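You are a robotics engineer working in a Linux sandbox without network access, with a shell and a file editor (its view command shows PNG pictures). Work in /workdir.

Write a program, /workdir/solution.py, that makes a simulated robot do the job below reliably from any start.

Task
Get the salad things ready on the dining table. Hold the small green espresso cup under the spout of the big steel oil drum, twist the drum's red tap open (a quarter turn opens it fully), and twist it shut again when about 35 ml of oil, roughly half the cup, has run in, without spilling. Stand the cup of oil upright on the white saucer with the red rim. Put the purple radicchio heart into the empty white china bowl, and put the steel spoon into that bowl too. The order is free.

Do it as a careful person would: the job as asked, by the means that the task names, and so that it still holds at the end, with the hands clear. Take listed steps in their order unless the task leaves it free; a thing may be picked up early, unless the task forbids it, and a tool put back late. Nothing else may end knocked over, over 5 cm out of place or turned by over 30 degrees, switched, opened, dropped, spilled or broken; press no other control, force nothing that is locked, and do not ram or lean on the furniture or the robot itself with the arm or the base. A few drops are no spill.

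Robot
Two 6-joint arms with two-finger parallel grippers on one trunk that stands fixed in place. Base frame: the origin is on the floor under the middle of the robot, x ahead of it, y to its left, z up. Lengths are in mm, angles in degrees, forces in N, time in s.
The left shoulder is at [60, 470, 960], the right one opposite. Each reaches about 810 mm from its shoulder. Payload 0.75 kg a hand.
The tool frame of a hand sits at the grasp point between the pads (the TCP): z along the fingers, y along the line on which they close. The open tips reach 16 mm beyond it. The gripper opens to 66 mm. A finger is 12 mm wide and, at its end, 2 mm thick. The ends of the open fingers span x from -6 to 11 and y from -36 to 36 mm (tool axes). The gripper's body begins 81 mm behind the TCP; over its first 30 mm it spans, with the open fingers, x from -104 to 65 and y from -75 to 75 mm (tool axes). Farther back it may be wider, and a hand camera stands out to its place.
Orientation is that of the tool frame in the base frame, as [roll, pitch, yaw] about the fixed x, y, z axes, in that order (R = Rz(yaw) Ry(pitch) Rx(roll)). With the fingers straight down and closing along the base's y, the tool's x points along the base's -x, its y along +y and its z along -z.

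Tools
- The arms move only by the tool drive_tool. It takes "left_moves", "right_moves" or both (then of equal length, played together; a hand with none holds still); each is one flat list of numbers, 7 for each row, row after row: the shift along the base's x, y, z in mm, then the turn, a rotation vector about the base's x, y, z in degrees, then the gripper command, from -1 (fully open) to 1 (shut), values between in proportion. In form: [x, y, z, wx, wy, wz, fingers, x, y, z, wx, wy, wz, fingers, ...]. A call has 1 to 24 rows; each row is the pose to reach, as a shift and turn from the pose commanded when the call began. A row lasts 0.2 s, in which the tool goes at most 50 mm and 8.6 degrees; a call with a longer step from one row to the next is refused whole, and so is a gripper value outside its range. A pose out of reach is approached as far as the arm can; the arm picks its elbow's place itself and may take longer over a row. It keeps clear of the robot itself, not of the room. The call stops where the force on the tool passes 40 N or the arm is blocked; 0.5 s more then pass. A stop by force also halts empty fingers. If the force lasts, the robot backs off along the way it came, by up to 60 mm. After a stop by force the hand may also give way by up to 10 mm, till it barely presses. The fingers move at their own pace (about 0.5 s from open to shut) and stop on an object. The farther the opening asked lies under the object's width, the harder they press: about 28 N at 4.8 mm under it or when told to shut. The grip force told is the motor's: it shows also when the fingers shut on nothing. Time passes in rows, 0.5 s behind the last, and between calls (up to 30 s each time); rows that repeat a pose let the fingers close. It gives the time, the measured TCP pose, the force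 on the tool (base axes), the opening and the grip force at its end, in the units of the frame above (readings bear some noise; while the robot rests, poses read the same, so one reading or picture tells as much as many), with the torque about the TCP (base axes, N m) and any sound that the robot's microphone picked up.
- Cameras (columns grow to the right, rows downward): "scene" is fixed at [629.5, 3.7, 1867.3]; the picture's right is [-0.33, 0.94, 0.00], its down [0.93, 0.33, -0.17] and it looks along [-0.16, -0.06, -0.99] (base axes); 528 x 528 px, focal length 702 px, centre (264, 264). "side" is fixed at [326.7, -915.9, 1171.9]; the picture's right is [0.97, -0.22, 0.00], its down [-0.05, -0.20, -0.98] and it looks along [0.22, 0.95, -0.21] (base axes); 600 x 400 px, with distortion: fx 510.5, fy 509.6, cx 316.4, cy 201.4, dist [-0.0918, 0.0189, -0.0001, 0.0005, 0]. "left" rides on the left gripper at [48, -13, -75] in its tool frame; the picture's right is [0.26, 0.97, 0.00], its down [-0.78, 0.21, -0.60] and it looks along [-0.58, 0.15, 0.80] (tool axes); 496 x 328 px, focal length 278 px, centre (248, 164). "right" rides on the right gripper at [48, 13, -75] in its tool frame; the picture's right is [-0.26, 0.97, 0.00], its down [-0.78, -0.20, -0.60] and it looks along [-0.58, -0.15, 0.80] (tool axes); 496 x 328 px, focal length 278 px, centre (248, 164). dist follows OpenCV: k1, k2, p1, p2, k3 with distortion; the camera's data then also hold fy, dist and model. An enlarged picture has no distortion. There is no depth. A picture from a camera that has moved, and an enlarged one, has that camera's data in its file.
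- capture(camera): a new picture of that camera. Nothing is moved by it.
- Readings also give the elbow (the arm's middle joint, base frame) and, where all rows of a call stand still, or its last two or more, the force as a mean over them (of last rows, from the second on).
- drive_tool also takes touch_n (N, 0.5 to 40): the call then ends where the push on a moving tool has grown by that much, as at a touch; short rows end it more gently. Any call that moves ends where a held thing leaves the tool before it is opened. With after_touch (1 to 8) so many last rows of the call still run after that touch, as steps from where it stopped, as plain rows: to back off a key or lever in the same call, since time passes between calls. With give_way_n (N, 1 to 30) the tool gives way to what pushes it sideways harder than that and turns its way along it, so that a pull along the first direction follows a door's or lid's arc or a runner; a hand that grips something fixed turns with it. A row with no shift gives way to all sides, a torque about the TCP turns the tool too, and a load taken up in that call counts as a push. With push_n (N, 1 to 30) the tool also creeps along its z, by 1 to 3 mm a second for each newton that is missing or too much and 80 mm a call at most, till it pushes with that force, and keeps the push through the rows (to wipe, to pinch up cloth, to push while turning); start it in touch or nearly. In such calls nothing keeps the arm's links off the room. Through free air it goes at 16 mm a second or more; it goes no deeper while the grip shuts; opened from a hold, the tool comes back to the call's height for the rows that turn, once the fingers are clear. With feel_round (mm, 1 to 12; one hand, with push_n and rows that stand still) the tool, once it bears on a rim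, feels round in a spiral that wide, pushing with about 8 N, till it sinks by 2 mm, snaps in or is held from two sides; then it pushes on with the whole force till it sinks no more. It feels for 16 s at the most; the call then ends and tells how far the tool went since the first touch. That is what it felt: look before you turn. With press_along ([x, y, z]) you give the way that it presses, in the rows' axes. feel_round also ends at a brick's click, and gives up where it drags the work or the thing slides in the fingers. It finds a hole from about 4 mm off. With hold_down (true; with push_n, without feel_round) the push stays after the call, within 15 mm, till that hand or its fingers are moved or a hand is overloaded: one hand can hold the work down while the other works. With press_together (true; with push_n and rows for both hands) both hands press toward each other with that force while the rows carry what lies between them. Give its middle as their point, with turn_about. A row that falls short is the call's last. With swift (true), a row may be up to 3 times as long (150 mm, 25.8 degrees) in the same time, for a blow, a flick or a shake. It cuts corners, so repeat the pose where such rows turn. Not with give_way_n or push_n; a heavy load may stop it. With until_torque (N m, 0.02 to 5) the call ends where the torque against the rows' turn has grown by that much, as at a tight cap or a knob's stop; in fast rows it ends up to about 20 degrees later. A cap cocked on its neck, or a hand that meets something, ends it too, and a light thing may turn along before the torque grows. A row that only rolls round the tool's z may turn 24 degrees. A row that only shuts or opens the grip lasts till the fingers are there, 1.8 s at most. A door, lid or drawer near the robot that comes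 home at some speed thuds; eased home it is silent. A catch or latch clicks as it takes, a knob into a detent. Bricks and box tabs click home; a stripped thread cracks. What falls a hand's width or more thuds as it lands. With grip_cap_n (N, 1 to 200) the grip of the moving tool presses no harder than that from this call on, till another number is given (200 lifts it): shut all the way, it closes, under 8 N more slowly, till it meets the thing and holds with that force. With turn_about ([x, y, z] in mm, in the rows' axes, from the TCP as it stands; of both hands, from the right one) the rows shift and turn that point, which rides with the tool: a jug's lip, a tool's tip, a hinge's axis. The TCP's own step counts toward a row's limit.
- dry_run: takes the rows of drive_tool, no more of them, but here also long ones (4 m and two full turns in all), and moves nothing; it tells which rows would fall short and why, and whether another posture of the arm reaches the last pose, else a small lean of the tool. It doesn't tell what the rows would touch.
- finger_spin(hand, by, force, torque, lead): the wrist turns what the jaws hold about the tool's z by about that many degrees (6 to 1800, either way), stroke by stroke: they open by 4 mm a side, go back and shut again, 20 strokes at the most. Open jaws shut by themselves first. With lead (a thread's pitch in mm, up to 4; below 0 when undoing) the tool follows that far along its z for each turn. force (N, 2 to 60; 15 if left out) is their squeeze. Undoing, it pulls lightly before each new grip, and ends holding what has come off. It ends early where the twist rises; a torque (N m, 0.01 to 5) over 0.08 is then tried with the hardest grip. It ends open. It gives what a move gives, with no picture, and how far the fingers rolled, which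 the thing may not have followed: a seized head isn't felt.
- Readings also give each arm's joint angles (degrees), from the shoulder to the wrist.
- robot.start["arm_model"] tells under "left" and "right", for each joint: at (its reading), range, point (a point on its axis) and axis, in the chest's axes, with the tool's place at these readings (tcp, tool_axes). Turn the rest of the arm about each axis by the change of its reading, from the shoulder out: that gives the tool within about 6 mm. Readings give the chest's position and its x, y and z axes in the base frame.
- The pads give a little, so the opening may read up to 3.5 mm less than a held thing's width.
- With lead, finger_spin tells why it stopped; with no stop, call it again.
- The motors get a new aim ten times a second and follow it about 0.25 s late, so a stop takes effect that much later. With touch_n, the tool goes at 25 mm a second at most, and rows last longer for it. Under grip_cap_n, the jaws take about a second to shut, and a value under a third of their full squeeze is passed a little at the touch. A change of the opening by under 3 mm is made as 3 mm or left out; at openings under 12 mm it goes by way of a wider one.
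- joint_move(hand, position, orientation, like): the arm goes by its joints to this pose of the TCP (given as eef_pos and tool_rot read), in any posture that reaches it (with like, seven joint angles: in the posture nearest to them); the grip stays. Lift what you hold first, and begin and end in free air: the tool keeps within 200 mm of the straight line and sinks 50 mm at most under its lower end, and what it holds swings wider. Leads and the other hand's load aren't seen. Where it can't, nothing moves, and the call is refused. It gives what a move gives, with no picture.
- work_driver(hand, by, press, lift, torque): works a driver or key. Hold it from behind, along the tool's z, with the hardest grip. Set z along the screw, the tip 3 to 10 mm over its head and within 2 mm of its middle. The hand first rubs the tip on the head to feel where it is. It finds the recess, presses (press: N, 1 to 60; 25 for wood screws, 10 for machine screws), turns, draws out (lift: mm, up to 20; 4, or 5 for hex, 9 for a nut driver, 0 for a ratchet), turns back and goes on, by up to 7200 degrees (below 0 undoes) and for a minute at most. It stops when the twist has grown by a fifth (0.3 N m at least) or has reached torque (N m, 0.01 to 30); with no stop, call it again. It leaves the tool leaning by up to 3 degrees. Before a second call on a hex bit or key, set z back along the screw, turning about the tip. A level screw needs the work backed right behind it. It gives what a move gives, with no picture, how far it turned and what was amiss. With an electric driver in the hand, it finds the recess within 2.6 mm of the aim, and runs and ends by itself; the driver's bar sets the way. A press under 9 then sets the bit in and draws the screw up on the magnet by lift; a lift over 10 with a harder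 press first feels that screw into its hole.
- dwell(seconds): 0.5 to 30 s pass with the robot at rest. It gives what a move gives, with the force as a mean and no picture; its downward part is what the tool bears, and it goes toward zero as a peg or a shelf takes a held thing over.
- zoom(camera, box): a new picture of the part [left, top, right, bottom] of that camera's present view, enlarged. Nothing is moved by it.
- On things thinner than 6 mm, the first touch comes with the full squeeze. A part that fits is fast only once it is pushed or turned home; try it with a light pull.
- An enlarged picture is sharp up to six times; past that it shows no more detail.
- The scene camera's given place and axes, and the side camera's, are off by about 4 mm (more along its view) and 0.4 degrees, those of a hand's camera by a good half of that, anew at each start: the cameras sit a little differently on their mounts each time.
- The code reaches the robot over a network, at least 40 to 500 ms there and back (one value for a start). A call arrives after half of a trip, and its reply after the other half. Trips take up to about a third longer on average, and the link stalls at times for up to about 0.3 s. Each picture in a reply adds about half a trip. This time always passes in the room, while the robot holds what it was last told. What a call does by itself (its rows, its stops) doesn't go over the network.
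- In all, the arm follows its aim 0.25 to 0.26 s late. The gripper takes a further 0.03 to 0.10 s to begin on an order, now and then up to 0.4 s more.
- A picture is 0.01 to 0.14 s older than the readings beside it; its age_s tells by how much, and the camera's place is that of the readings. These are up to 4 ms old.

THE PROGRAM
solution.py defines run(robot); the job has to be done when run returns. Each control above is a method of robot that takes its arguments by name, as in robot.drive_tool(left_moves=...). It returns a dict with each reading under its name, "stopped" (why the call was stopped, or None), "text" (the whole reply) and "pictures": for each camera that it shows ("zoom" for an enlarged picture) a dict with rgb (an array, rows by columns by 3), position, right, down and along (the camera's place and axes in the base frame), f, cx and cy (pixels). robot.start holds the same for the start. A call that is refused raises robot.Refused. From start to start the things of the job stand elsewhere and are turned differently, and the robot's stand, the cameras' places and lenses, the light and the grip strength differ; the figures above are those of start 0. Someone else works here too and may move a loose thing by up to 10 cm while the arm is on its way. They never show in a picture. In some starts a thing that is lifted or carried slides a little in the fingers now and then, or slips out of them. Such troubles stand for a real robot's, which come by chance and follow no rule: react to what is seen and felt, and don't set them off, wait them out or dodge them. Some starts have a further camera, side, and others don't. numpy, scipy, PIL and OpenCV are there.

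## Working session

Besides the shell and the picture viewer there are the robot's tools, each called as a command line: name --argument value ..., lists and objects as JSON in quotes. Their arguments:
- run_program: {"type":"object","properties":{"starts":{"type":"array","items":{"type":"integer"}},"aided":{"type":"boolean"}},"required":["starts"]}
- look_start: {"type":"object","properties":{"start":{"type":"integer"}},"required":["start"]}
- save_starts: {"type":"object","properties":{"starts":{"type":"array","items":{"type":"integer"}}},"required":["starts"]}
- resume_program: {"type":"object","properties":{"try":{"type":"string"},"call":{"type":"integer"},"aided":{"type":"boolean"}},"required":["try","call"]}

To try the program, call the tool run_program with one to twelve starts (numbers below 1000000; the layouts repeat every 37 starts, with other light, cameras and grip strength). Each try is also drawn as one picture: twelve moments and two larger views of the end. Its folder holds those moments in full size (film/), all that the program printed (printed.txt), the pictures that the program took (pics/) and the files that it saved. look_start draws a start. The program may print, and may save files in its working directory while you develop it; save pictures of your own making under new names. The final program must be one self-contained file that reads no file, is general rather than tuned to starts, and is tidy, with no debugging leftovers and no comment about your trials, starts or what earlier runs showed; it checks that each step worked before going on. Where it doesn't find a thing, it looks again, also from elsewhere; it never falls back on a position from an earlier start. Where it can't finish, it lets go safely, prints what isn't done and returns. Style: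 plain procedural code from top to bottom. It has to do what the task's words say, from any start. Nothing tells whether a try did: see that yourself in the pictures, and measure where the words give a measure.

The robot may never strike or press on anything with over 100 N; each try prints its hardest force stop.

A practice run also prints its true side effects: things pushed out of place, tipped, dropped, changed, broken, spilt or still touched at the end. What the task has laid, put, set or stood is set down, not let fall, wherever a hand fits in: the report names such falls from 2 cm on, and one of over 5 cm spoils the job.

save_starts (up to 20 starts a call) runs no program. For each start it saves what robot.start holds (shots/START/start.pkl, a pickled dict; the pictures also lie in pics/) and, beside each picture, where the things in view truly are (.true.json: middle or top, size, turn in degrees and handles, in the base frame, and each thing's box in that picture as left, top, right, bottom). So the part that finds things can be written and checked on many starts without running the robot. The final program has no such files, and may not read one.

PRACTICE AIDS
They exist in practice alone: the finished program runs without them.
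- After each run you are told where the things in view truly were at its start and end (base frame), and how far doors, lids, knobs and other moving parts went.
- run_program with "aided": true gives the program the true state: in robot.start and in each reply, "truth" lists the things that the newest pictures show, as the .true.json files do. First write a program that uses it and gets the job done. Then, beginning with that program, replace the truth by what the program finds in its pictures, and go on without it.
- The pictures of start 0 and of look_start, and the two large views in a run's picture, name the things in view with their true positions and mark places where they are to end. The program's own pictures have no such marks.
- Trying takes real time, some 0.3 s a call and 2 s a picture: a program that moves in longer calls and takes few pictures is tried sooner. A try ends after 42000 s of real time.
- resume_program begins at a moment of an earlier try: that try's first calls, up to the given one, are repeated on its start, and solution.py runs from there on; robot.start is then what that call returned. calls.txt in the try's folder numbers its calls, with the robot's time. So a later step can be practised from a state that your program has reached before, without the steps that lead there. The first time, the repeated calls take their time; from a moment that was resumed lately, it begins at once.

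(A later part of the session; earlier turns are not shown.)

```bash
cd /workdir; cat src/b_vision.py
```

```text
# Seeing

def solid_of(profile):
    return np.vstack([ring(radius, z) for radius, z in profile])


def rounded_box(xs, half_width, half_height):
    return np.vstack([grid((xs[0] + a, xs[1] - a), (b - half_width, half_width - b), (c - half_height, half_height - c))
                      for a, b, c in 1.5 * (1 - np.eye(3))])


CUP_BODY = solid_of([(16.5, -26), (24.3, -10.4), (26.2, 7), (27.4, 24.5), (26.3, 26)])
CUP_MOUTH = ring(24.8, 25.3)
RADICCHIO_RADII = np.array([37.0, 29.5, 27.0])
RADICCHIO = solid_of([(np.cos(a), np.sin(a)) for a in np.linspace(-1.5, 1.5, 13)]) * RADICCHIO_RADII
SPOON_HEAD = ring(1, 0) * [31.5, 19.5, 0] + [63, 0, 5]
SPOON_HANDLE = np.array([[x, side * half, z] for side in (-1, 1)
                         for x, half, z in ((-94, 2, -7), (-88, 6, -6), (-26, 4.5, -1), (26, 2.7, 6))])
LEVER = rounded_box((-6, 53), 6, 6)
DRUM = np.vstack([grid((-330, -60), (-135, 135), (-114, -64)), ring(131, 250) - [193, 0, 0]])

# For each thing: the height of its origin, the shade that sets it off, the yaws to try, the share of its outline
# that must be seen, how far its yaw and tilt may be fitted, and its convex parts. A part's sign says whether it has
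# more or less of that shade than what is around it.
MODELS = {
    "lever": dict(z=TABLE + 114, shade="red", yaws=range(140, 310, 6), sure=0.8, loose=(10, 1), parts=[(LEVER, 1)]),
    "bowl": dict(z=TABLE + 74, shade="light", yaws=[0], sure=0.6, loose=(0.1, 3), slack=2.0,
                 parts=[(ring(95, 0), 1), (ring(100, 0), -1)]),
    "saucer": dict(z=TABLE + 13, shade="red", yaws=[0], sure=0.6, loose=(0.1, 3),
                   parts=[(ring(55.5, 0), 1), (ring(51, 0), -1)]),
    "radicchio": dict(z=TABLE + 26, shade="purple", yaws=range(0, 180, 20), sure=0.7, loose=(1, 0.1), slack=2.0,
                      parts=[(RADICCHIO, 1)]),
    "cup": dict(z=TABLE + 26, shade="green", yaws=[0], sure=0.6, loose=(0.1, 4), parts=[(CUP_BODY, 1), (CUP_MOUTH, -1)]),
    "spoon": dict(z=TABLE + 9, shade="any", yaws=range(0, 360, 3), sure=0.72, loose=(10, 2),
                  parts=[(SPOON_HEAD, 1), (SPOON_HANDLE, 1)]),
}


def project(picture, points):
    d = points - picture["position"]
    depth = np.maximum(d @ picture["along"], 1.0)
    return (picture["cx"] + 1j * picture["cy"]) + picture["f"] * (d @ picture["right"] + 1j * (d @ picture["down"])) / depth


def sample(image, pixels):
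    """An image's values at pixels, which are given as column + 1j * row."""
    at = np.atleast_2d(pixels - 0.5 - 0.5j).astype(np.complex64)
    return cv2.remap(image.astype(np.float32), at.real, at.imag, cv2.INTER_LINEAR).reshape(pixels.shape + image.shape[2:])


def hull_of(pixels):
    return cv2.convexHull(np.c_[pixels.real, pixels.imag].astype(np.float32), returnPoints=False)[:, 0]


def behind(picture, points, margin=0.0):
    """The pixels that a convex body covers; the margin is an angle in radians."""
    pixels = project(picture, points)
    corners = pixels[hull_of(pixels)]
    free = np.ones(picture["rgb"].shape[:2], np.uint8)
    cv2.fillConvexPoly(free, np.clip(np.c_[corners.real, corners.imag], -9999, 9999).astype(np.int32), 0)
    return cv2.distanceTransform(free, cv2.DIST_L2, 3) <= margin * picture["f"]


def facing(picture, centre, radius, grain, along=None):
    """The picture redrawn around a point, at grain mm a pixel, looking at that point or along a given direction."""
    along = unit(centre - picture["position"]) if along is None else along
    right = unit(picture["right"] - along * (picture["right"] @ along))
    size = int(2 * radius / grain)
    view = dict(position=picture["position"], along=along, right=right, down=np.cross(along, right),
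                f=(centre - picture["position"]) @ along / grain, cx=0.0, cy=0.0)
    middle = size * (0.5 + 0.5j) - project(view, centre)
    view.update(cx=middle.real, cy=middle.imag)
    rows, columns = np.mgrid[:size, :size] + 0.5
    rays = along * view["f"] + (columns - view["cx"])[..., None] * right + (rows - view["cy"])[..., None] * view["down"]
    source = project(picture, picture["position"] + rays)
    blur = max(0.5 * picture["f"] / view["f"], 0.4)
    view["rgb"] = sample(cv2.GaussianBlur(picture["rgb"].astype(np.float32), (0, 0), blur), source)
    view["seen"] = cv2.erode(sample(picture["seen"], source), np.ones((5, 5))) > 0.99
    return view


def redness(rgb):
    """Well above zero for red, well below for green, near zero for wood, cloth, china and steel."""
    return (rgb @ [1.0, -2.0, 1.0]) / (cv2.GaussianBlur(rgb.sum(-1), (0, 0), 6.0) + 30.0)


def purpleness(rgb):
    return np.clip(np.minimum(rgb @ [1.0, -1.0, 0.0], rgb @ [0.5, -2.5, 2.0]) / (rgb.sum(-1) + 60.0), 0.0, 0.07) * 12


def edges(view, shade, blur):
    """Edge strength, up to 1, and direction as complex numbers; for any shade the direction is doubled."""
    rgb = view["rgb"]
    layers = {"red": 6 * redness(rgb), "green": 9 * np.maximum(-redness(rgb), -0.02), "purple": purpleness(rgb),
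              "light": 2 * np.log(rgb.mean(-1) + 20), "any": np.log(rgb + 20)}[shade]
    down, right = np.gradient(np.atleast_3d(cv2.GaussianBlur(layers, (0, 0), blur)), axis=(0, 1))
    slope = (right + 1j * down) * blur / 0.12
    slope = (slope ** 2).sum(-1) if shade == "any" else slope[..., 0] * np.abs(slope[..., 0])
    return view["seen"] * slope / (np.abs(slope) + 1)


def contour(view, model, x, count=60):
    """Points of the model's outline in its own frame, with their normals in the picture and the edges they expect."""
    points, normals, signs = [], [], []
    for part, sign in model["parts"]:
        corners = part[hull_of(project(view, placed(part, x)))]
        corners = np.vstack([corners, corners[:1]])
        sides = np.diff(project(view, placed(corners, x)))
        run = np.r_[0, np.cumsum(np.abs(sides))]
        at = (np.arange(count) + 0.5) * run[-1] / count
        points.append(np.stack([np.interp(at, run, column) for column in corners.T], -1))
        normals.append(np.exp(1j * np.angle(-1j * sides))[np.searchsorted(run, at) - 1])
        signs.append(np.full(count, -sign))
    normals = np.concatenate(normals)
    return np.vstack(points), normals, normals ** 2 if model["shade"] == "any" else normals * np.concatenate(signs)


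def size_of(model):
    return max(length(part).max() for part, _ in model["parts"])


def search(picture, model, guesses, reach, grain, along=None):
    """Slide the outline of each guessed pose across the picture by up to reach; the pose that fits best."""
    view = facing(picture, guesses[0][:3], reach + size_of(model) + 10, grain, along)
    field = edges(view, model["shade"], 1.0).astype(np.complex64)
    half = int(1.2 * size_of(model) / grain) + 2
    rows, columns = np.indices(field.shape)
    best = (-1.0, guesses[0])
    for x in guesses:
        points, _, expected = contour(view, model, x)
        origin = project(view, x[:3])
        offsets = project(view, placed(points, x)) - origin
        kernel = np.zeros((2 * half + 1,) * 2, np.complex64)
        np.add.at(kernel, tuple(half - np.round([offsets.imag, offsets.real]).astype(int).clip(-half, half)), expected.conj())
        shifts = (columns + 1j * rows + 0.5 + 0.5j - origin) * ((x[:3] - view["position"]) @ view["along"]) / view["f"]
        scores = np.where(np.abs(shifts) <= reach, fftconvolve(field, kernel, "same").real / len(points), -1)
        shift = shifts.flat[scores.argmax()]
        if scores.max() > best[0]:
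            best = (scores.max(), np.r_[x[:3] + shift.real * view["right"] + shift.imag * view["down"], x[3:]])
    return best[1]


def fit(picture, model, x, guess, doubt, grain=0.5):
    """Draw the outline onto the nearest edges; gives the pose and the share of the outline that edges confirm."""
    view = facing(picture, x[:3], size_of(model) + 15, grain)
    field = edges(view, model["shade"], 1.4)
    slack = model.get("slack", 1.0)
    for reach in (4.0, 2.5, 1.5, 1.2):
        points, normals, expected = contour(view, model, x)
        offsets = np.arange(-reach * slack, reach * slack + 0.01, 0.1) / grain
        pixels = project(view, placed(points, x))[:, None] + offsets * normals[:, None]
        found = sample(np.dstack([field.real, field.imag]), pixels) @ [1, 1j]
        strength = (found * expected.conj()[:, None]).real
        weights = np.maximum(strength / (1.001 - np.abs(found)), 0) ** 3 + 1e-9
        targets = (pixels * weights).sum(1) / weights.sum(1)
        clear = strength.max(1) > 0.25

        def residuals(trial):
            off = ((project(view, placed(points, trial)) - targets) / normals).real * grain / (0.3 * reach * slack)
            return np.r_[clear * np.sign(off) * np.sqrt(np.log1p(off ** 2)), (trial - guess) / doubt]

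        x = least_squares(residuals, x, x_scale=doubt, max_nfev=12).x
    seen = sample(view["seen"], project(view, placed(points, x))) > 0.5
    return x, clear.sum() / max(seen.sum(), 0.45 * len(seen))


def find_on_table(picture, name, centre, reach, grain):
    """A thing standing on the table, in a picture from above."""
    model = MODELS[name]
    guesses = [upright([*centre[:2], model["z"]], yaw) for yaw in model["yaws"]]
    x = search(picture, model, guesses, reach, grain, -UP)
    return fit(picture, model, x, x, [5, 5, 0.1, 10, 0.1, 0.1])


def find_near(picture, name, guess, reach=35.0, turns=None):
    """A thing that a hand camera sees near where it is expected."""
    model = MODELS[name]
    yaw, tilt = model["loose"]
    turns = turns or range(-3 * int(yaw / 3), int(yaw) + 1, 3)
    sight = unit(guess[:3] - picture["position"])
    depths = [0] if name == "spoon" else reach / 5 * np.array([0, -1, 1, -2, 2, -3, 3])
    guesses = [guess + np.r_[sight * depth, by, 0, 0] for depth in depths for by in turns]
    x = search(picture, model, guesses, reach, 1.2)
    return fit(picture, model, x, np.r_[x[:4], guess[4:]], [10, 10, 10, yaw, tilt, tilt])


def handle_yaw(picture, cup):
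    yaws = np.arange(0.0, 360.0, 3.0)
    points = np.stack([cup[:3] + radius * level(yaws) + z * UP for radius, z in ((38, 18), (42, 16), (46, 12))])
    view = facing(picture, cup[:3], 60.0, 0.7)
    return yaws[sample(redness(view["rgb"]), project(view, points)).sum(0).argmin()]


def look(robot, camera, centre=None, radius=None, whole=None):
    """A new picture, or an enlarged one of a ball of space in a whole picture; what the hands cover is unseen."""
    if centre is None:
        picture = robot.capture(camera=camera)["pictures"][camera]
    else:
        whole = whole or robot.start["pictures"][camera]
        rows, columns = whole["rgb"].shape[:2]
        half = min(whole["f"] * radius / ((centre - whole["position"]) @ whole["along"]), rows / 2, columns / 2)
        middle = project(whole, centre)
        middle = np.clip([middle.real, middle.imag], half, [columns - half, rows - half])
        picture = robot.zoom(camera=camera, box=np.r_[middle - half, middle + half].astype(int).tolist())["pictures"]["zoom"]
    picture = {key: np.asarray(picture[key]) for key in ("rgb", "position", "right", "down", "along", "f", "cx", "cy")}
    if camera == "scene":
        covers = [behind(picture, spread(part, *pose(hand)), 0.006) for hand in arms for part in hand_parts(arms[hand]["gap"])]
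    else:
        covers = [behind(picture, spread(part, *pose(camera)), 0.03) for part in hand_parts(arms[camera]["gap"])[:2]]
    picture["seen"] = ~np.any(covers, 0)
    return picture


def table_space():
    """Corners of the space over the table in front of the drum; until the tap is found, of all the arms can reach."""
    if "lever" in things:
        return placed(grid((-70, 310), (-250, 480), (-114, -60)), things["lever"])
    return grid((250, 900), (-350, 350), (TABLE, TABLE + 120))


def search_table(picture, name):
    """Places of a thing in a picture of the table, the likeliest first, each with its quality."""
    taken = [placed(DRUM if other == "lever" else MODELS[other]["parts"][0][0], things[other]) for other in things]
    seen = picture["seen"] & behind(picture, table_space())
    for _ in range(3):
        seen &= ~np.any([behind(picture, points, 0.005) for points in taken], 0)
        x, quality = find_on_table(dict(picture, seen=seen), name, table_space().mean(0), 400.0, 1.6)
        taken = [placed(MODELS[name]["parts"][0][0], x)]
        yield x, quality


def seen_from_above(robot, name, guess):
    """Note where a thing stands if the scene camera shows it near a guess."""
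    size = size_of(MODELS[name])
    picture = look(robot, "scene", guess[:3], 1.7 * size + 10)
    x, quality = find_on_table(picture, name, guess, 0.7 * size, 1.0)
    if quality < MODELS[name]["sure"]:
        return False
    things[name] = upright(x[:3], handle_yaw(picture, x) if name == "cup" else x[3])
    return True
```

```bash
cd /workdir; cat src/c_plan.py src/d_handle.py
```

```text
# Planning

ROOMY = 20.0

# The hand behind its fingers, as ranges of x, y and z in the tool frame: rails, cameras and wrist.
HAND_BODY = [((-35, 32), (-74, 74), (-96, -88)), ((-22, 22), (-74, 74), (-88, -66)), ((44, 65), (-25, 25), (-94, -72)),
             ((-107, -57), (-23, 23), (-135, -95)), ((-30, 28), (-35, 35), (-220, -96))]

# Obstacles, as ranges of x, y and z and a corner radius in each thing's own frame. The tap's frame also holds
# what stands around it: pipe, spout, drum, block, fruit bowl and two chair backs.
BLOCKS = {
    "cup": [((-28, 28), (-28, 28), (-26, 26), 28), ((20, 50), (-5, 5), (-16, 21), 4)],
    "saucer": [((-58, 58), (-58, 58), (-13, 2), 58)],
    "radicchio": [((-35, 35), (-28, 28), (-26, 24), 28)],
    "spoon": [((-94, 31), (-6, 6), (-9, 6), 5), ((31, 95), (-20, 20), (-9, 8), 19)],
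    "bowl": [((-101, 101), (-101, 101), (-74, 4), 101)],
    "lever": [((-65, 53), (-8, 8), (-14, 6), 0), ((-65, 12), (-9, 9), (-32, -14), 0), ((-7, 7), (-7, 7), (-52, -32), 7),
              ((-325, -61), (-132, 132), (-114, 326), 132), ((-330, -58), (-136, 136), (-114, -63), 0),
              ((-325, 25), (180, 530), (-114, 106), 175), ((-380, 38), (-320, -262), (-900, -12), 0),
              ((322, 385), (190, 600), (-900, -30), 0)],
}
BOWL_WALL = [(0, -67), (40, -67), (62, -52), (72, -34), (80, -7), (100, 3)]


def hand_parts(width):
    """The hand as blocks of eight corners in the tool frame, the two fingers first."""
    tip, middle, root = (grid(xs, np.add(ys, width / 2), [z]) for xs, ys, z in
                         (((-7, 8), (0, 3), 16), ((-29, 27), (7, 24), -45), ((-22, 22), (7, 25), -66)))
    fingers = [np.vstack(ends) * [1, side, 1] for ends in ((tip, middle), (middle, root)) for side in (1, -1)]
    return fingers + [grid(*ranges) for ranges in HAND_BODY]


def hand_points(width):
    points = []
    for corners in hand_parts(width):
        block = corners.reshape(2, 2, 2, 3)
        for _ in range(3):
            block = np.moveaxis(np.linspace(*block, int(length(block[1] - block[0]).max() / 22) + 2), 0, 2)
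        points.append(block.reshape(-1, 3))
    return np.vstack(points)


def corner_distance(a, b):
    return np.sqrt(np.maximum(a, 0) ** 2 + np.maximum(b, 0) ** 2) + np.minimum(np.maximum(a, b), 0)


def distances_to(name, points):
    """Signed distances from points to each block of a thing."""
    p = np.moveaxis(local(points, things[name]), -1, 0).astype(np.float32, order="C")
    distances = []
    for *ranges, radius in BLOCKS[name]:
        x, y, z = (np.abs(at - (low + high) / 2) - (high - low) / 2 for at, (low, high) in zip(p, ranges))
        distances.append(corner_distance(corner_distance(x + radius, y + radius) - radius, z))
    if name == "bowl":
        out = np.hypot(p[0], p[1])
        over = [((p[2] - z0) * (r1 - r0) - (out - r0) * (z1 - z0)) / float(np.hypot(r1 - r0, z1 - z0))
                for (r0, z0), (r1, z1) in zip(BOWL_WALL, BOWL_WALL[1:])]
        distances = [np.max([distances[0], np.min(over[:-1], 0), over[-1]], 0)]
    return distances


def clearances(points, skip=()):
    """How near a cloud of points comes to the table and to each obstacle."""
    distances = [d for name in things if name not in skip for d in distances_to(name, points)]
    return np.array([d.min(-1) for d in [points[..., 2] - TABLE, *distances]])


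def crowding(points, skip=(), room=ROOMY):
    return np.sum(np.maximum(room - clearances(points, skip), 0) ** 2, 0)


def strain(hand, tcp, axes):
    """Zero for a pose well within the arm's reach, about 300 at its limit, and more beyond it."""
    q = arm_joints(hand, tcp, axes)
    return 8 * (np.maximum(6 - joint_room(q), 0) + length(arm_pose(hand, q)[0] - tcp) / 3) ** 2


def best_of(cost, bounds):
    found = differential_evolution(lambda x: cost(*x), bounds, strategy="randtobest1bin", popsize=20, maxiter=70, tol=0.0,
                                   recombination=0.9, seed=0, polish=False, vectorized=True, updating="deferred")
    return found.x, found.fun


def way_out(axes):
    """The direction in which a hand backs away: between straight up and back along its fingers."""
    return unit(UP - axes[..., 2])


def travel(robot, hand, q, skip=()):
    """Go by the joints, leaning the arm back on the way as far as it takes to pass over things."""
    arm = arms[hand]
    points = np.vstack([hand_points(arm["gap"]), arm["load"]])
    for pace in PACES:
        t = eased(int(max(length(arm_pose(hand, q)[0] - arm["tcp"]) / 22, np.abs(q - arm["joints"]).max() / 4) / pace) + 4)
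        for lean in range(0, 40, 5):
            path = arm["joints"] + t * (q - arm["joints"]) - np.sin(np.pi * t) * [0, lean, 0, 0, 0, 0, 0]
            room = clearances(spread(points, *arm_pose(hand, np.vstack([arm["joints"], path]))), skip)
            if np.all(room.min(1) > np.minimum(room[:, [0, -1]].min(1) - 3, 30)):
                break
        if follow(robot, hand, path):
            return True
    return False


def park(robot, hand):
    if np.abs(arms[hand]["joints"] - PARKED).max() > 6:
        travel(robot, hand, PARKED)


# Handling

NOTHING = np.zeros((0, 3))
LOOKOUTS = (("right", 45.0), ("right", 22.0), ("left", -48.0))
SPOON = np.vstack([SPOON_HEAD[::4] + [0, 0, 3], [[63, 0, -4]], np.linspace([26, 0, 6], [-94, 0, -7], 13)])

# The grip force, the least and the most opening of a good hold, and the shape that the hand then carries.
HOLDS = {"spoon": (20.0, 2.0, 16.0, SPOON), "radicchio": (6.0, 42.0, 64.5, RADICCHIO[::5]),
         "cup": (15.0, 46.0, 58.0, CUP_BODY[::3])}


def holding(hand):
    return len(arms[hand]["load"]) > 0


def find(robot, name):
    """Look for a thing where it last was, then all over the table: from above, and failing that from the hands."""
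    last = things.pop(name, None)
    if last is not None and seen_from_above(robot, name, last):
        return
    free = [hand for hand in arms if not holding(hand)]
    for hand in free:
        park(robot, hand)
    if any(seen_from_above(robot, name, x) for x, _ in search_table(look(robot, "scene"), name)):
        return
    for hand, heading in [lookout for lookout in LOOKOUTS if lookout[0] in free]:
        travel(robot, hand, arm_joints(hand, SHOULDER[hand] + 430 * level(heading) + 50 * UP, tool_axes(heading, 90.0)))
        picture = look(robot, hand)
        x, quality = next(search_table(picture, name))
        park(robot, hand)
        if seen_from_above(robot, name, x):
            return
        if quality > MODELS[name]["sure"]:
            things[name] = upright(x[:3], handle_yaw(picture, x) if name == "cup" else x[3])
            return
    raise Unfinished(f"the {name} was not found")


def carried(tcp, axes, before, after):
    """A tool pose moved along with a thing."""
    return placed(local(tcp, before), after), axes_of(after) @ axes_of(before).T @ axes


def back_away(robot, hand, by):
    tcp, axes = pose(hand)
    return move(robot, hand, tcp + by * way_out(axes), free=False)


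def close_in(robot, hand, name, tcp, axes, width, views):
    """Look at a thing from each view, its place in the tool frame; gives the planned grasp as the arm must read it."""
    seen = things[name]
    travel(robot, hand, arm_joints(hand, tcp - axes @ views[0] + 45 * way_out(axes), axes))
    for view, reach in zip(views, (35.0, 15.0)):
        goal, goal_axes = carried(tcp, axes, things[name], seen)
        if not move(robot, hand, goal - goal_axes @ view, goal_axes, width=width):
            return None
        seen, quality = find_near(look(robot, hand), name, seen, reach)
        if quality < 0.55:
            return None
    return carried(tcp, axes, things[name], seen)


def touch_down(robot, hand, depth):
    """Sink by up to depth until the hand, or what it holds, bears on something; then ease off."""
    tcp, axes = pose(hand)
    for sunk in np.arange(8.0, depth + 8.0, 6.0):
        moved = follow(robot, hand, line(hand, tcp - sunk * UP, axes, 3.0), free=False)
        if not moved or arms[hand]["tcp"][2] > tcp[2] - sunk + 5.5:
            follow(robot, hand, [arms[hand]["joints"]] * 2, free=False)
            return True
    return False


def grip(robot, hand, name, tcp, axes):
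    """Shut the fingers on a thing at a planned grasp; if the opening fits, it becomes the hand's load."""
    arm = arms[hand]
    force, least, most, shape = HOLDS[name]
    if not least < set_fingers(robot, hand, 0.0, 8, grip_cap_n=force) < most:
        return False
    arm.update(load=(placed(shape, things.pop(name)) - tcp) @ axes, held_gap=arm["gap"],
               bias=(arm["tcp"] - tcp, axes.T @ arm["axes"]))
    return True


def as_read(hand, tcp, axes):
    """What the arm must read to be at a true pose, going by what it read when it gripped its load."""
    shift, twist = arms[hand]["bias"]
    return tcp + shift, axes @ twist


def still_held(hand):
    return arms[hand]["gap"] > 0.55 * arms[hand]["held_gap"]


def let_go(robot, hand, width=WIDE, by=70.0):
    set_fingers(robot, hand, width)
    arms[hand]["load"] = NOTHING
    back_away(robot, hand, by)


# The spoon and the radicchio

SPOON_OPENING = 34.0
SPOON_VIEW = np.array([-65.0, 0.0, 85.0])


def radicchio_grasp():
    radicchio = things["radicchio"]

    def grasp(heading, dip, roll, short, high):
        axes = tool_axes(heading, dip, roll)
        return radicchio[:3] - short[..., None] * axes[..., 2] + high[..., None] * UP, axes

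    def cost(heading, dip, roll, short, high):
        tcp, axes = grasp(heading, dip, roll, short, high)
        width = 2 * length(axes[..., 1] @ axes_of(radicchio) * RADICCHIO_RADII)
        crowd = sum(crowding(spread(hand_points(WIDE), tcp - back * axes[..., 2], axes), ["radicchio"]) for back in (0, 50))
        return (crowd + strain("right", tcp, axes) + 25 * np.maximum(width - 59.5, 0) ** 2 + 2 * short ** 2
                + 4 * high ** 2 + 0.02 * (roll ** 2 + (dip - 60) ** 2))

    bearing = heading_of(radicchio[:3] - SHOULDER["right"])
    x, _ = best_of(cost, [(bearing - 60, bearing + 60), (22, 80), (-40, 40), (-3, 14), (0, 6)])
    return grasp(*x)


def pick_radicchio(robot):
    tcp, axes = radicchio_grasp()
    goal = close_in(robot, "right", "radicchio", tcp, axes, WIDE, [(-8, 0, 58), (-3, 0, 26)])
    return goal and move(robot, "right", *goal, step=8.0, free=False) and grip(robot, "right", "radicchio", tcp, axes)


def spoon_grasp():
    spoon = things["spoon"]

    def grasp(along, lean, sideways, flip):
        axes = euler("ZXY", spoon[3] + 180.0 * (flip > 0), sideways, 180 + lean)
        return placed([0, 0, 4], spoon) + along[..., None] * level(spoon[3]) - 5 * axes[..., 2], axes

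    def cost(along, lean, sideways, flip):
        tcp, axes = grasp(along, lean, sideways, flip)
        return (crowding(spread(hand_points(SPOON_OPENING), tcp, axes), ["spoon"]) + strain("right", tcp, axes)
                + strain("right", tcp - axes @ SPOON_VIEW, axes) + (along + 4) ** 2 + 0.1 * lean ** 2 + 0.5 * sideways ** 2
                + 0.003 * np.abs(arm_joints("right", tcp, axes)[..., 6]) ** 2)

    return grasp(*best_of(cost, [(-30, 10), (-40, 40), (-28, 28), (-1, 1)])[0])


def pick_spoon(robot):
    tcp, axes = spoon_grasp()
    goal = close_in(robot, "right", "spoon", tcp, axes, WIDE, [SPOON_VIEW])
    return (goal and move(robot, "right", goal[0] + 35 * UP, goal[1], width=SPOON_OPENING)
            and move(robot, "right", goal[0] + 8 * UP, goal[1], step=10.0, free=False)
            and touch_down(robot, "right", 30.0) and grip(robot, "right", "spoon", tcp - 2 * UP, axes))


def place_in_bowl(name, width):
    """The pose that holds the load lowest in the bowl, its heavy end first, with the hand clear of everything."""
    load, bowl = arms["right"]["load"], things["bowl"]

    def release(heading, dip, roll, x, y, z):
        axes = tool_axes(heading, dip, roll)
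        return bowl[:3] + np.stack([x, y, z], -1) - axes @ load.mean(0), axes

    def cost(heading, dip, roll, x, y, z):
        tcp, axes = release(heading, dip, roll, x, y, z)
        held = spread(load, tcp, axes)
        return (crowding(spread(hand_points(width), tcp, axes)) + strain("right", tcp, axes) + 20 * crowding(held, room=2.0)
                + 10 * crowding(held + 25 * way_out(axes)[:, None], room=5.0) + 0.1 * (x ** 2 + y ** 2) + 0.002 * roll ** 2
                + 0.4 * (z + 54) ** 2 + 6 * z + 3 * held[:, :10, 2].mean(-1) * (name == "spoon"))

    bearing = heading_of(bowl[:3] - SHOULDER["right"])
    return release(*best_of(cost, [(bearing - 50, bearing + 50), (15, 90), (-170, 170), (-55, 55), (-55, 55), (-65, 15)])[0])


def lower_into_bowl(robot, name, width):
    """Carry the load over the bowl, make sure that the bowl is still there, and set the load down in it."""
    if not back_away(robot, "right", 60.0):
        return
    for _ in range(3):
        bowl = things["bowl"]
        tcp, axes = as_read("right", *place_in_bowl(name, width))
        if not (still_held("right") and travel(robot, "right", arm_joints("right", tcp + 85 * way_out(axes), axes))):
            return
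        find(robot, "bowl")
        if length(things["bowl"][:3] - bowl[:3]) < 8:
            move(robot, "right", tcp, axes, step=12.0, free=False)
            return
    raise Unfinished("the bowl did not stay in one place")


def lies_in_bowl(robot, name):
    find(robot, "bowl")
    bowl, model = things["bowl"], MODELS[name]
    picture = look(robot, "scene", bowl[:3], 170.0)
    slopes, sunk = ((10, 22, 34), 24) if name == "spoon" else ((0,), 40)
    guesses = [np.r_[bowl[:3] - sunk * UP, yaw, slope * level(yaw + 90)[:2]] for yaw in model["yaws"] for slope in slopes]
    x = search(picture, model, guesses, 70.0, 1.2, -UP)
    x, quality = fit(picture, model, x, x, [5, 5, 0.1, 10, 5, 5])
    if quality < 0.6 or length(placed(model["parts"][0][0].mean(0), x)[:2] - bowl[:2]) > 70:
        return False
    things[name] = x
    return True


def put_in_bowl(robot, name):
    pick, width = (pick_spoon, SPOON_OPENING) if name == "spoon" else (pick_radicchio, WIDE)
    for _ in range(5):
        find(robot, name)
        picked = pick(robot)
        if picked:
            lower_into_bowl(robot, name, width)
        let_go(robot, "right", width, 85.0)
        park(robot, "right")
        if picked and lies_in_bowl(robot, name):
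            return
    raise Unfinished(f"the {name} could not be held")
```

```bash
cd /workdir; cat src/e_oil.py src/f_run.py; cat wrap.py
```

```text
# The cup and the oil

OIL_ML = 35.0
CUP_DIP = 32.0
UNDER_SPOUT = np.array([6.0, -7.0, -88.0])
FORK, OPEN_ANGLE, USUAL_FLOW = 24.0, 36.0, 9.5
CUP_INSIDE = np.array([[-22.0, 13.5], [-10.4, 22.0], [7.0, 23.9], [25.0, 24.9]])


def cup_grasp(centre, heading):
    return centre + 14 * UP - 2 * level(heading), tool_axes(heading, CUP_DIP)


def best_heading(centre, usual, skip, handle=None):
    """The way for the left hand to point at a cup: clear of things, and with the fingers clear of the handle."""
    def cost(heading):
        tcp, axes = cup_grasp(centre, heading)
        crowd = sum(crowding(spread(hand_points(WIDE), tcp - back * axes[..., 2], axes), skip) for back in (0, 50))
        off = 0.0 if handle is None else np.abs(wrap(handle - heading))
        return (crowd + strain("left", tcp, axes) + 0.05 * (heading - usual) ** 2
                + 3 * np.maximum(np.minimum(off - 42, 158 - off), 0) ** 2)

    headings = usual + np.arange(-70.0, 71.0, 2.0)
    return headings[cost(headings).argmin()]


def pick_cup(robot):
    find(robot, "cup")
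    cup = things["cup"]
    tcp, axes = cup_grasp(cup[:3], best_heading(cup[:3], heading_of(cup[:3] - SHOULDER["left"]), ["cup"], cup[3]))
    goal = close_in(robot, "left", "cup", tcp, axes, WIDE, [(-8, 0, 60), (-3, 0, 28)])
    return goal and move(robot, "left", *goal, step=8.0, free=False) and grip(robot, "left", "cup", tcp, axes)


def move_cup(robot, centre, heading):
    """Carry the cup upright to a place, in a line that bulges out round the tap as far as it must."""
    arm = arms["left"]
    goal = as_read("left", *cup_grasp(centre, heading))
    points = np.vstack([hand_points(arm["gap"]), arm["load"]])
    paths = [line("left", *goal, 12.0, bulge * level(things["lever"][3])) for bulge in (0, 30, 60, 90)]
    crowd = [crowding(spread(points, *arm_pose("left", path)) - arm["bias"][0], room=8.0).max() for path in paths]
    return follow(robot, "left", paths[np.argmin(np.add(crowd, [0, 20, 30, 40]))]) and still_held("left")


def lift_cup(robot, by):
    return move(robot, "left", pose("left")[0] + by * UP, step=8.0) and still_held("left")


def spout_places():
    """Where the cup's middle is under the spout and just short of it, and the heading of the hand that holds it."""
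    lever = things["lever"]
    under = placed(UNDER_SPOUT, lever)
    return under, under - 58 * level(lever[3] + 105), lever[3] + 105


def bring_under_spout(robot):
    """Stand the cup beside the spout to feel the table's height, grip it anew, and slide it under, just off the table."""
    under, beside, heading = spout_places()
    if not (lift_cup(robot, 26.0) and move_cup(robot, beside + 26 * UP, heading) and lift_cup(robot, -16.0)
            and touch_down(robot, "left", 30.0) and still_held("left")):
        return False
    set_fingers(robot, "left", WIDE)
    things["cup"] = upright(beside)
    return (grip(robot, "left", "cup", *cup_grasp(beside, heading)) and lift_cup(robot, 3.0)
            and move_cup(robot, under + 3 * UP, heading))


def fork_pose(skew, dip, angle, clear, width):
    """The right hand astride the lever, camera on top, its left fingertip that clear of the lever at that angle."""
    lever = things["lever"]
    heading = lever[3] + 180 + skew
    axes = tool_axes(heading, dip, 180.0)
    tip = lever[:3] - 3 * UP + (33 + angle / 7) * level(lever[3] + angle) + 6 * level(lever[3] + angle - 90)
    return tip + (clear - width / 2) * level(heading + 90) - 16 * axes[..., 2], axes


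def fork_slant():
    """Skew and dip keep the right hand off the left one; as much of them as the arm's reach allows."""
    def cost(skew, dip):
        poses = [fork_pose(skew, dip, angle, clear, FORK) for angle, clear in ((0, 16), (OPEN_ANGLE, 0))]
        return sum(strain("right", tcp + [8, 8, 8], turn(-4 * level(things["lever"][3] - 90)) @ axes)
                   for tcp, axes in poses) / 2 - 10 * skew - 8 * dip

    return best_of(cost, [(0, 18), (15, 30)])[0]


def see_tap(picture, lever, reach):
    """The lever and the cup as the right hand's camera sees them; the cup's rim tells which way is up."""
    cup, quality = find_near(picture, "cup", np.r_[placed(UNDER_SPOUT + 3 * UP, lever), lever[3:]], reach)
    if quality < 0.45:
        return lever, None
    seen, quality = find_near(picture, "lever", np.r_[lever[:4], cup[4:]], reach)
    return (seen, cup) if quality > 0.45 else (lever, None)


def oil_in(picture, cup):
    """Millilitres in the cup, from the height at which its far wall turns from white to the oil's olive."""
    heights = np.arange(-20.0, 22.0, 0.25)
    radii = np.interp(heights, *CUP_INSIDE.T)
    around = level(heading_of(-local(picture["position"], cup)) + np.arange(-60, 61, 3))
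    wall = project(picture, placed(radii[:, None, None] * around + heights[:, None, None] * UP, cup))
    rgb = sample(cv2.GaussianBlur(picture["rgb"], (0, 0), 1.0), wall)
    blue = np.log(rgb[..., 2] + 15)
    plain = (sample(picture["seen"], wall) > 0.99) & (redness(rgb) < 0.1)
    steps = np.clip(blue[6:] - blue[:-6], -0.5, 0.5) * (plain[6:] & plain[:-6])
    score = steps.mean(1)
    if score.max() < 0.04:
        return 0.0
    top = score.argmax() + 3
    return float(np.pi * np.sum(radii[:top] ** 2) * 0.25 / 1000 + 1.3)


def line_up(robot, slant):
    """Bring the open right hand astride the lever and the cup's mouth under the spout; gives the lever as seen."""
    true = lever = things["lever"]
    tcp, axes = fork_pose(*slant, 0, 14, WIDE)
    aside, back = level(true[3] + 90), level(true[3] + slant[0])
    swing_to(robot, "right", arm_joints("right", arm_pose("right", PARKED)[0] + [60, 120, 0], tool_axes(30.0, 25.0, 180.0)))
    travel(robot, "right", arm_joints("right", tcp + 90 * back + 40 * aside + 30 * UP, axes))
    for offset, reach in ((45 * back + 25 * aside + 10 * UP, 35.0), (28 * back, 20.0), (0, 12.0), (0, 12.0), (0, 12.0)):
        move(robot, "right", *carried(tcp + offset, axes, true, lever), step=12.0)
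        lever, cup = see_tap(look(robot, "right"), lever, reach)
        if cup is None:
            continue
        off = (UNDER_SPOUT - local(cup[:3], lever)) * [1, 1, 0] @ axes_of(true).T
        if length(off) > 3.0:
            move(robot, "left", pose("left")[0] + off, step=6.0)
        elif np.ndim(offset) == 0:
            return lever
    raise Unfinished("the cup could not be lined up with the spout")


def twist_tap(robot, slant, lever, hold_rows):
    """Close the fork round the lever and press it shut; with hold_rows, first swing it open for so many rows."""
    def at(angle, clear, width=FORK):
        return carried(*fork_pose(*slant, angle, clear, width), things["lever"], lever)

    shut = at(0, FORK - 7)
    move(robot, "right", *shut, step=4.0, width=FORK, free=False)
    if hold_rows is not None:
        swing = [at(0, 0), at(0.6 * OPEN_ANGLE, 0)]
        stroke = swing + [at(OPEN_ANGLE, 0)] * (hold_rows + 1) + swing[::-1] + [shut] * 3
        if not follow(robot, "right", joints_along("right", stroke), free=False):
            move(robot, "right", *shut, free=False)
    move(robot, "right", *at(0, 14, WIDE), step=4.0, width=WIDE, free=False)


def check_tap(robot, slant, lever):
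    """Make sure that the lever stands as it did when shut; gives the millilitres in the cup."""
    for _ in range(4):
        whole = look(robot, "right")
        seen, cup = see_tap(whole, lever, 10.0)
        if cup is not None and abs(wrap(seen[3] - lever[3])) < 4:
            picture = look(robot, "right", cup[:3] + 15 * UP, 42.0, whole)
            cup = fit(picture, MODELS["cup"], cup, cup, [5, 5, 5, 0.1, 4, 4], 0.3)[0]
            return oil_in(picture, cup)
        twist_tap(robot, slant, lever, None)
    raise Unfinished("the tap and the cup could not be checked")


def draw_oil(robot):
    """Let the oil in by short, brisk turns of the tap, each timed by what the earlier ones brought."""
    slant = fork_slant()
    set_fingers(robot, "right", WIDE, 1, grip_cap_n=30.0)
    lever = line_up(robot, slant)
    oil, seconds, flow = 0.0, 0.0, USUAL_FLOW
    while oil < OIL_ML - 2.5:
        wanted = min(OIL_ML - oil, 16.0) / flow
        if seconds + wanted > 8.0 or not still_held("left"):
            raise Unfinished(f"only about {oil:.0f} ml ran in")
        hold_rows = int(np.clip(round(wanted / 0.2 - 2.5), 0, 15))
        twist_tap(robot, slant, lever, hold_rows)
        seconds += 0.2 * (hold_rows + 2.5)
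        oil = check_tap(robot, slant, lever)
        flow = max(oil / seconds, USUAL_FLOW / 2)
    move(robot, "right", pose("right")[0] + 80 * level(things["lever"][3] + slant[0]) + 10 * UP, step=12.0)
    back_away(robot, "right", 80.0)
    swing_to(robot, "right", PARKED)


def fill_cup(robot):
    for _ in range(4):
        find(robot, "lever")
        if pick_cup(robot) and bring_under_spout(robot):
            draw_oil(robot)
            _, beside, heading = spout_places()
            move_cup(robot, beside + 3 * UP, heading)
            return
        let_go(robot, "left")
        park(robot, "left")
    raise Unfinished("the cup could not be held")


def set_on_saucer(robot):
    """Carry the cup over the saucer, make sure that the saucer is still there, and stand the cup on it."""
    if not lift_cup(robot, 30.0):
        return
    for _ in range(3):
        saucer = things["saucer"]
        over = saucer[:3] + 43 * UP
        heading = best_heading(over - 18 * UP, heading_of(over - SHOULDER["left"]), [])
        if not move_cup(robot, over, heading):
            return
        find(robot, "saucer")
        if length(things["saucer"][:3] - saucer[:3]) < 5:
            lift_cup(robot, -10.0)
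            touch_down(robot, "left", 30.0)
            return
    raise Unfinished("the saucer did not stay in one place")


def stands_on_saucer(robot):
    find(robot, "saucer")
    return (seen_from_above(robot, "cup", things["saucer"])
            and length(things["cup"][:2] - things["saucer"][:2]) < 14)


def serve_cup(robot):
    for _ in range(4):
        find(robot, "saucer")
        if holding("left") or pick_cup(robot):
            set_on_saucer(robot)
        let_go(robot, "left")
        park(robot, "left")
        if stands_on_saucer(robot):
            return
    raise Unfinished("the cup could not be stood on the saucer")


def survey(robot):
    for hand in SHOULDER:
        arms[hand] = dict(width=WIDE, load=NOTHING)
    take_readings(robot.start)
    for hand in arms:
        swing_to(robot, hand, PARKED)
    for name in MODELS:
        find(robot, name)


def run(robot):
    survey(robot)
    put_in_bowl(robot, "spoon")
    put_in_bowl(robot, "radicchio")
    fill_cup(robot)
    serve_cup(robot)


# ---- development wrapper ----
import traceback, time as _time
from PIL import Image
np.set_printoptions(precision=1,suppress=True,linewidth=220)
NAMES={'cup':'espresso cup','saucer':'saucer','radicchio':'radicchio heart','bowl':'china bowl','spoon':'spoon','lever':'oil tap'}
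D={'n':0,'t':0,'T':{},'k':0}
def true_pose(n):
    t=D['T'].get(NAMES[n])
    if t is None: return None
    c=np.array(t['centre'],float); yaw=t.get('yaw',0)
    if n=='cup': c=c-11*level(yaw)
    if n=='saucer': c[2]=803
    if n=='bowl': c[2]=864
    if n=='radicchio': yaw+=90
    if n=='lever': c=np.array([*t['pivot'][:2],904.]); yaw=225+t['now']
    return np.r_[c,wrap(yaw),t.get('tilt',0),0]
def say(*a): print(f"[{D['n']} {D['t']:.0f}s]",*a)
class Proxy:
    def __init__(s,r): s.r=r; s.start=D['start']=r.start; s.Refused=r.Refused; s.note(r.start)
    def note(s,rep):
        D['t']=rep.get('clock',D['t'])
        if 'left_force' in rep: D['rep']=rep
        for t in rep.get('truth') or []: D['T'][t['name']]=t
    def __getattr__(s,k):
        def f(**kw):
            D['n']+=1; rep=getattr(s.r,k)(**kw); s.note(rep)
            if rep.get('stopped'): say('STOPPED',k,rep['stopped'])
            for key in rep:
                if 'sound' in key and rep[key]: say('SOUND',rep[key])
            return rep
        return f
def overlay(tag,p,model,x,size=260):
    rad=size_of(model)+20
    v=facing(p,x[:3],rad,2*rad/size); im=np.clip(v['rgb'],0,255).astype(np.uint8); im[~v['seen']]=im[~v['seen']]//2+np.uint8([0,0,70])
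    for a in project(v,placed(contour(v,model,x)[0],x)): cv2.circle(im,(int(a.real),int(a.imag)),1,(0,255,255),-1)
    D['k']+=1; Image.fromarray(cv2.resize(im,(size,size))).save(f"o{D['n']:03d}_{D['k']:02d}_{tag}.png")
def hook(name,after):
    f=globals()[name]
    def g(*a,**k):
        r=f(*a,**k); after(r,*a,**k); return r
    globals()[name]=g
def diff(x,n):
    t=true_pose(n)
    return '' if t is None else f'true {t[:5]} err {x[:3]-t[:3]}'
def _near(r,p,n,*a,**k): say('near',n,r[0],f'q{r[1]:.2f}',diff(r[0],n)); overlay(n,p,MODELS[n],r[0])
hook('find_near',_near)
def _table(r,p,n,c,reach,grain):
    if reach<400 or r[1]<.5: say('top',n,r[0][:4],f'q{r[1]:.2f}',diff(r[0],n))
    if reach<400 and r[1]<.8: overlay('top'+n,p,MODELS[n],r[0])
hook('find_on_table',_table)
def hdr(axes): return Rotation.from_matrix(axes).as_euler('ZYZ',degrees=True)-[0,90,0]
def _follow(r,robot,hand,path,*a,**k):
    t,R=arm_pose(hand,path[-1]); A=arms[hand]
    say(' ',hand[0],len(path),'at',A['tcp'],hdr(A['axes']).round(),'err',A['tcp']-t,f"rot {length(turn_of(A['axes']@R.T)):.1f} gap {A['gap']:.1f}",'q',A['joints'].round()[[0,1,3,4,5,6]],'F',np.round(D['rep'][hand+'_force']),'sag',A['sag'][[1,3]],'' if r else 'STOP')
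hook('follow',_follow)
hook('grip',lambda r,robot,hand,n,*a: say('grip',n,r,arms[hand]['gap'],'bias',arms[hand].get('bias',[0])[0]))
hook('touch_down',lambda r,*a: say('touch',r))
hook('lies_in_bowl',lambda r,robot,n: say('in bowl',n,r,things.get(n),D['T'].get(NAMES[n])))
hook('stands_on_saucer',lambda r,robot: say('on saucer',r,things.get('cup'),D['T'].get(NAMES['cup'])))
hook('fork_slant',lambda r: say('slant',r))
hook('see_tap',lambda r,*a: r[1] is not None and say('cup in lever',local(r[1][:3],r[0]), 'true', None if true_pose('cup') is None else local(true_pose('cup')[:3],upright(true_pose('lever')[:3],225))))
def _oil(r,p,cup): say('OIL',round(r,1),cup,D['T'].get(NAMES['cup'])); overlay('oil',p,MODELS['cup'],cup,400)
hook('oil_in',_oil)
hook('twist_tap',lambda r,robot,sl,lv,h: say('twist',h))
_run=run
def run(robot):
    try: (globals().get('trial') or _run)(Proxy(robot))
    except Exception: traceback.print_exc(); print(traceback.format_exc())
    say('end')
import pickle
def dump(tag):
    pickle.dump((arms,things,D['start']),open(f"state_{D['n']:03d}_{tag}.pkl",'wb'))
def restore(robot,path):
    import glob
    f=glob.glob('/workdir/runs/'+path+'*.pkl')[0]
    a,t,s=pickle.load(open(f,'rb')); arms.update(a); things.update(t); robot.start=D['start']=s; D['n']=int(f.split('state_')[1][:3])
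for _n in ('survey','put_in_bowl','pick_cup','bring_under_spout','draw_oil','fill_cup','line_up'):
    if _n in globals(): hook(_n,lambda r,*a,_n=_n,**k: dump(_n))
def keep(tag,p):
    pickle.dump((p,dict(D['T']),dict(things),{h:dict(arms[h]) for h in arms}),open(f"k{D['n']:03d}_{tag}.pkl",'wb'))
```

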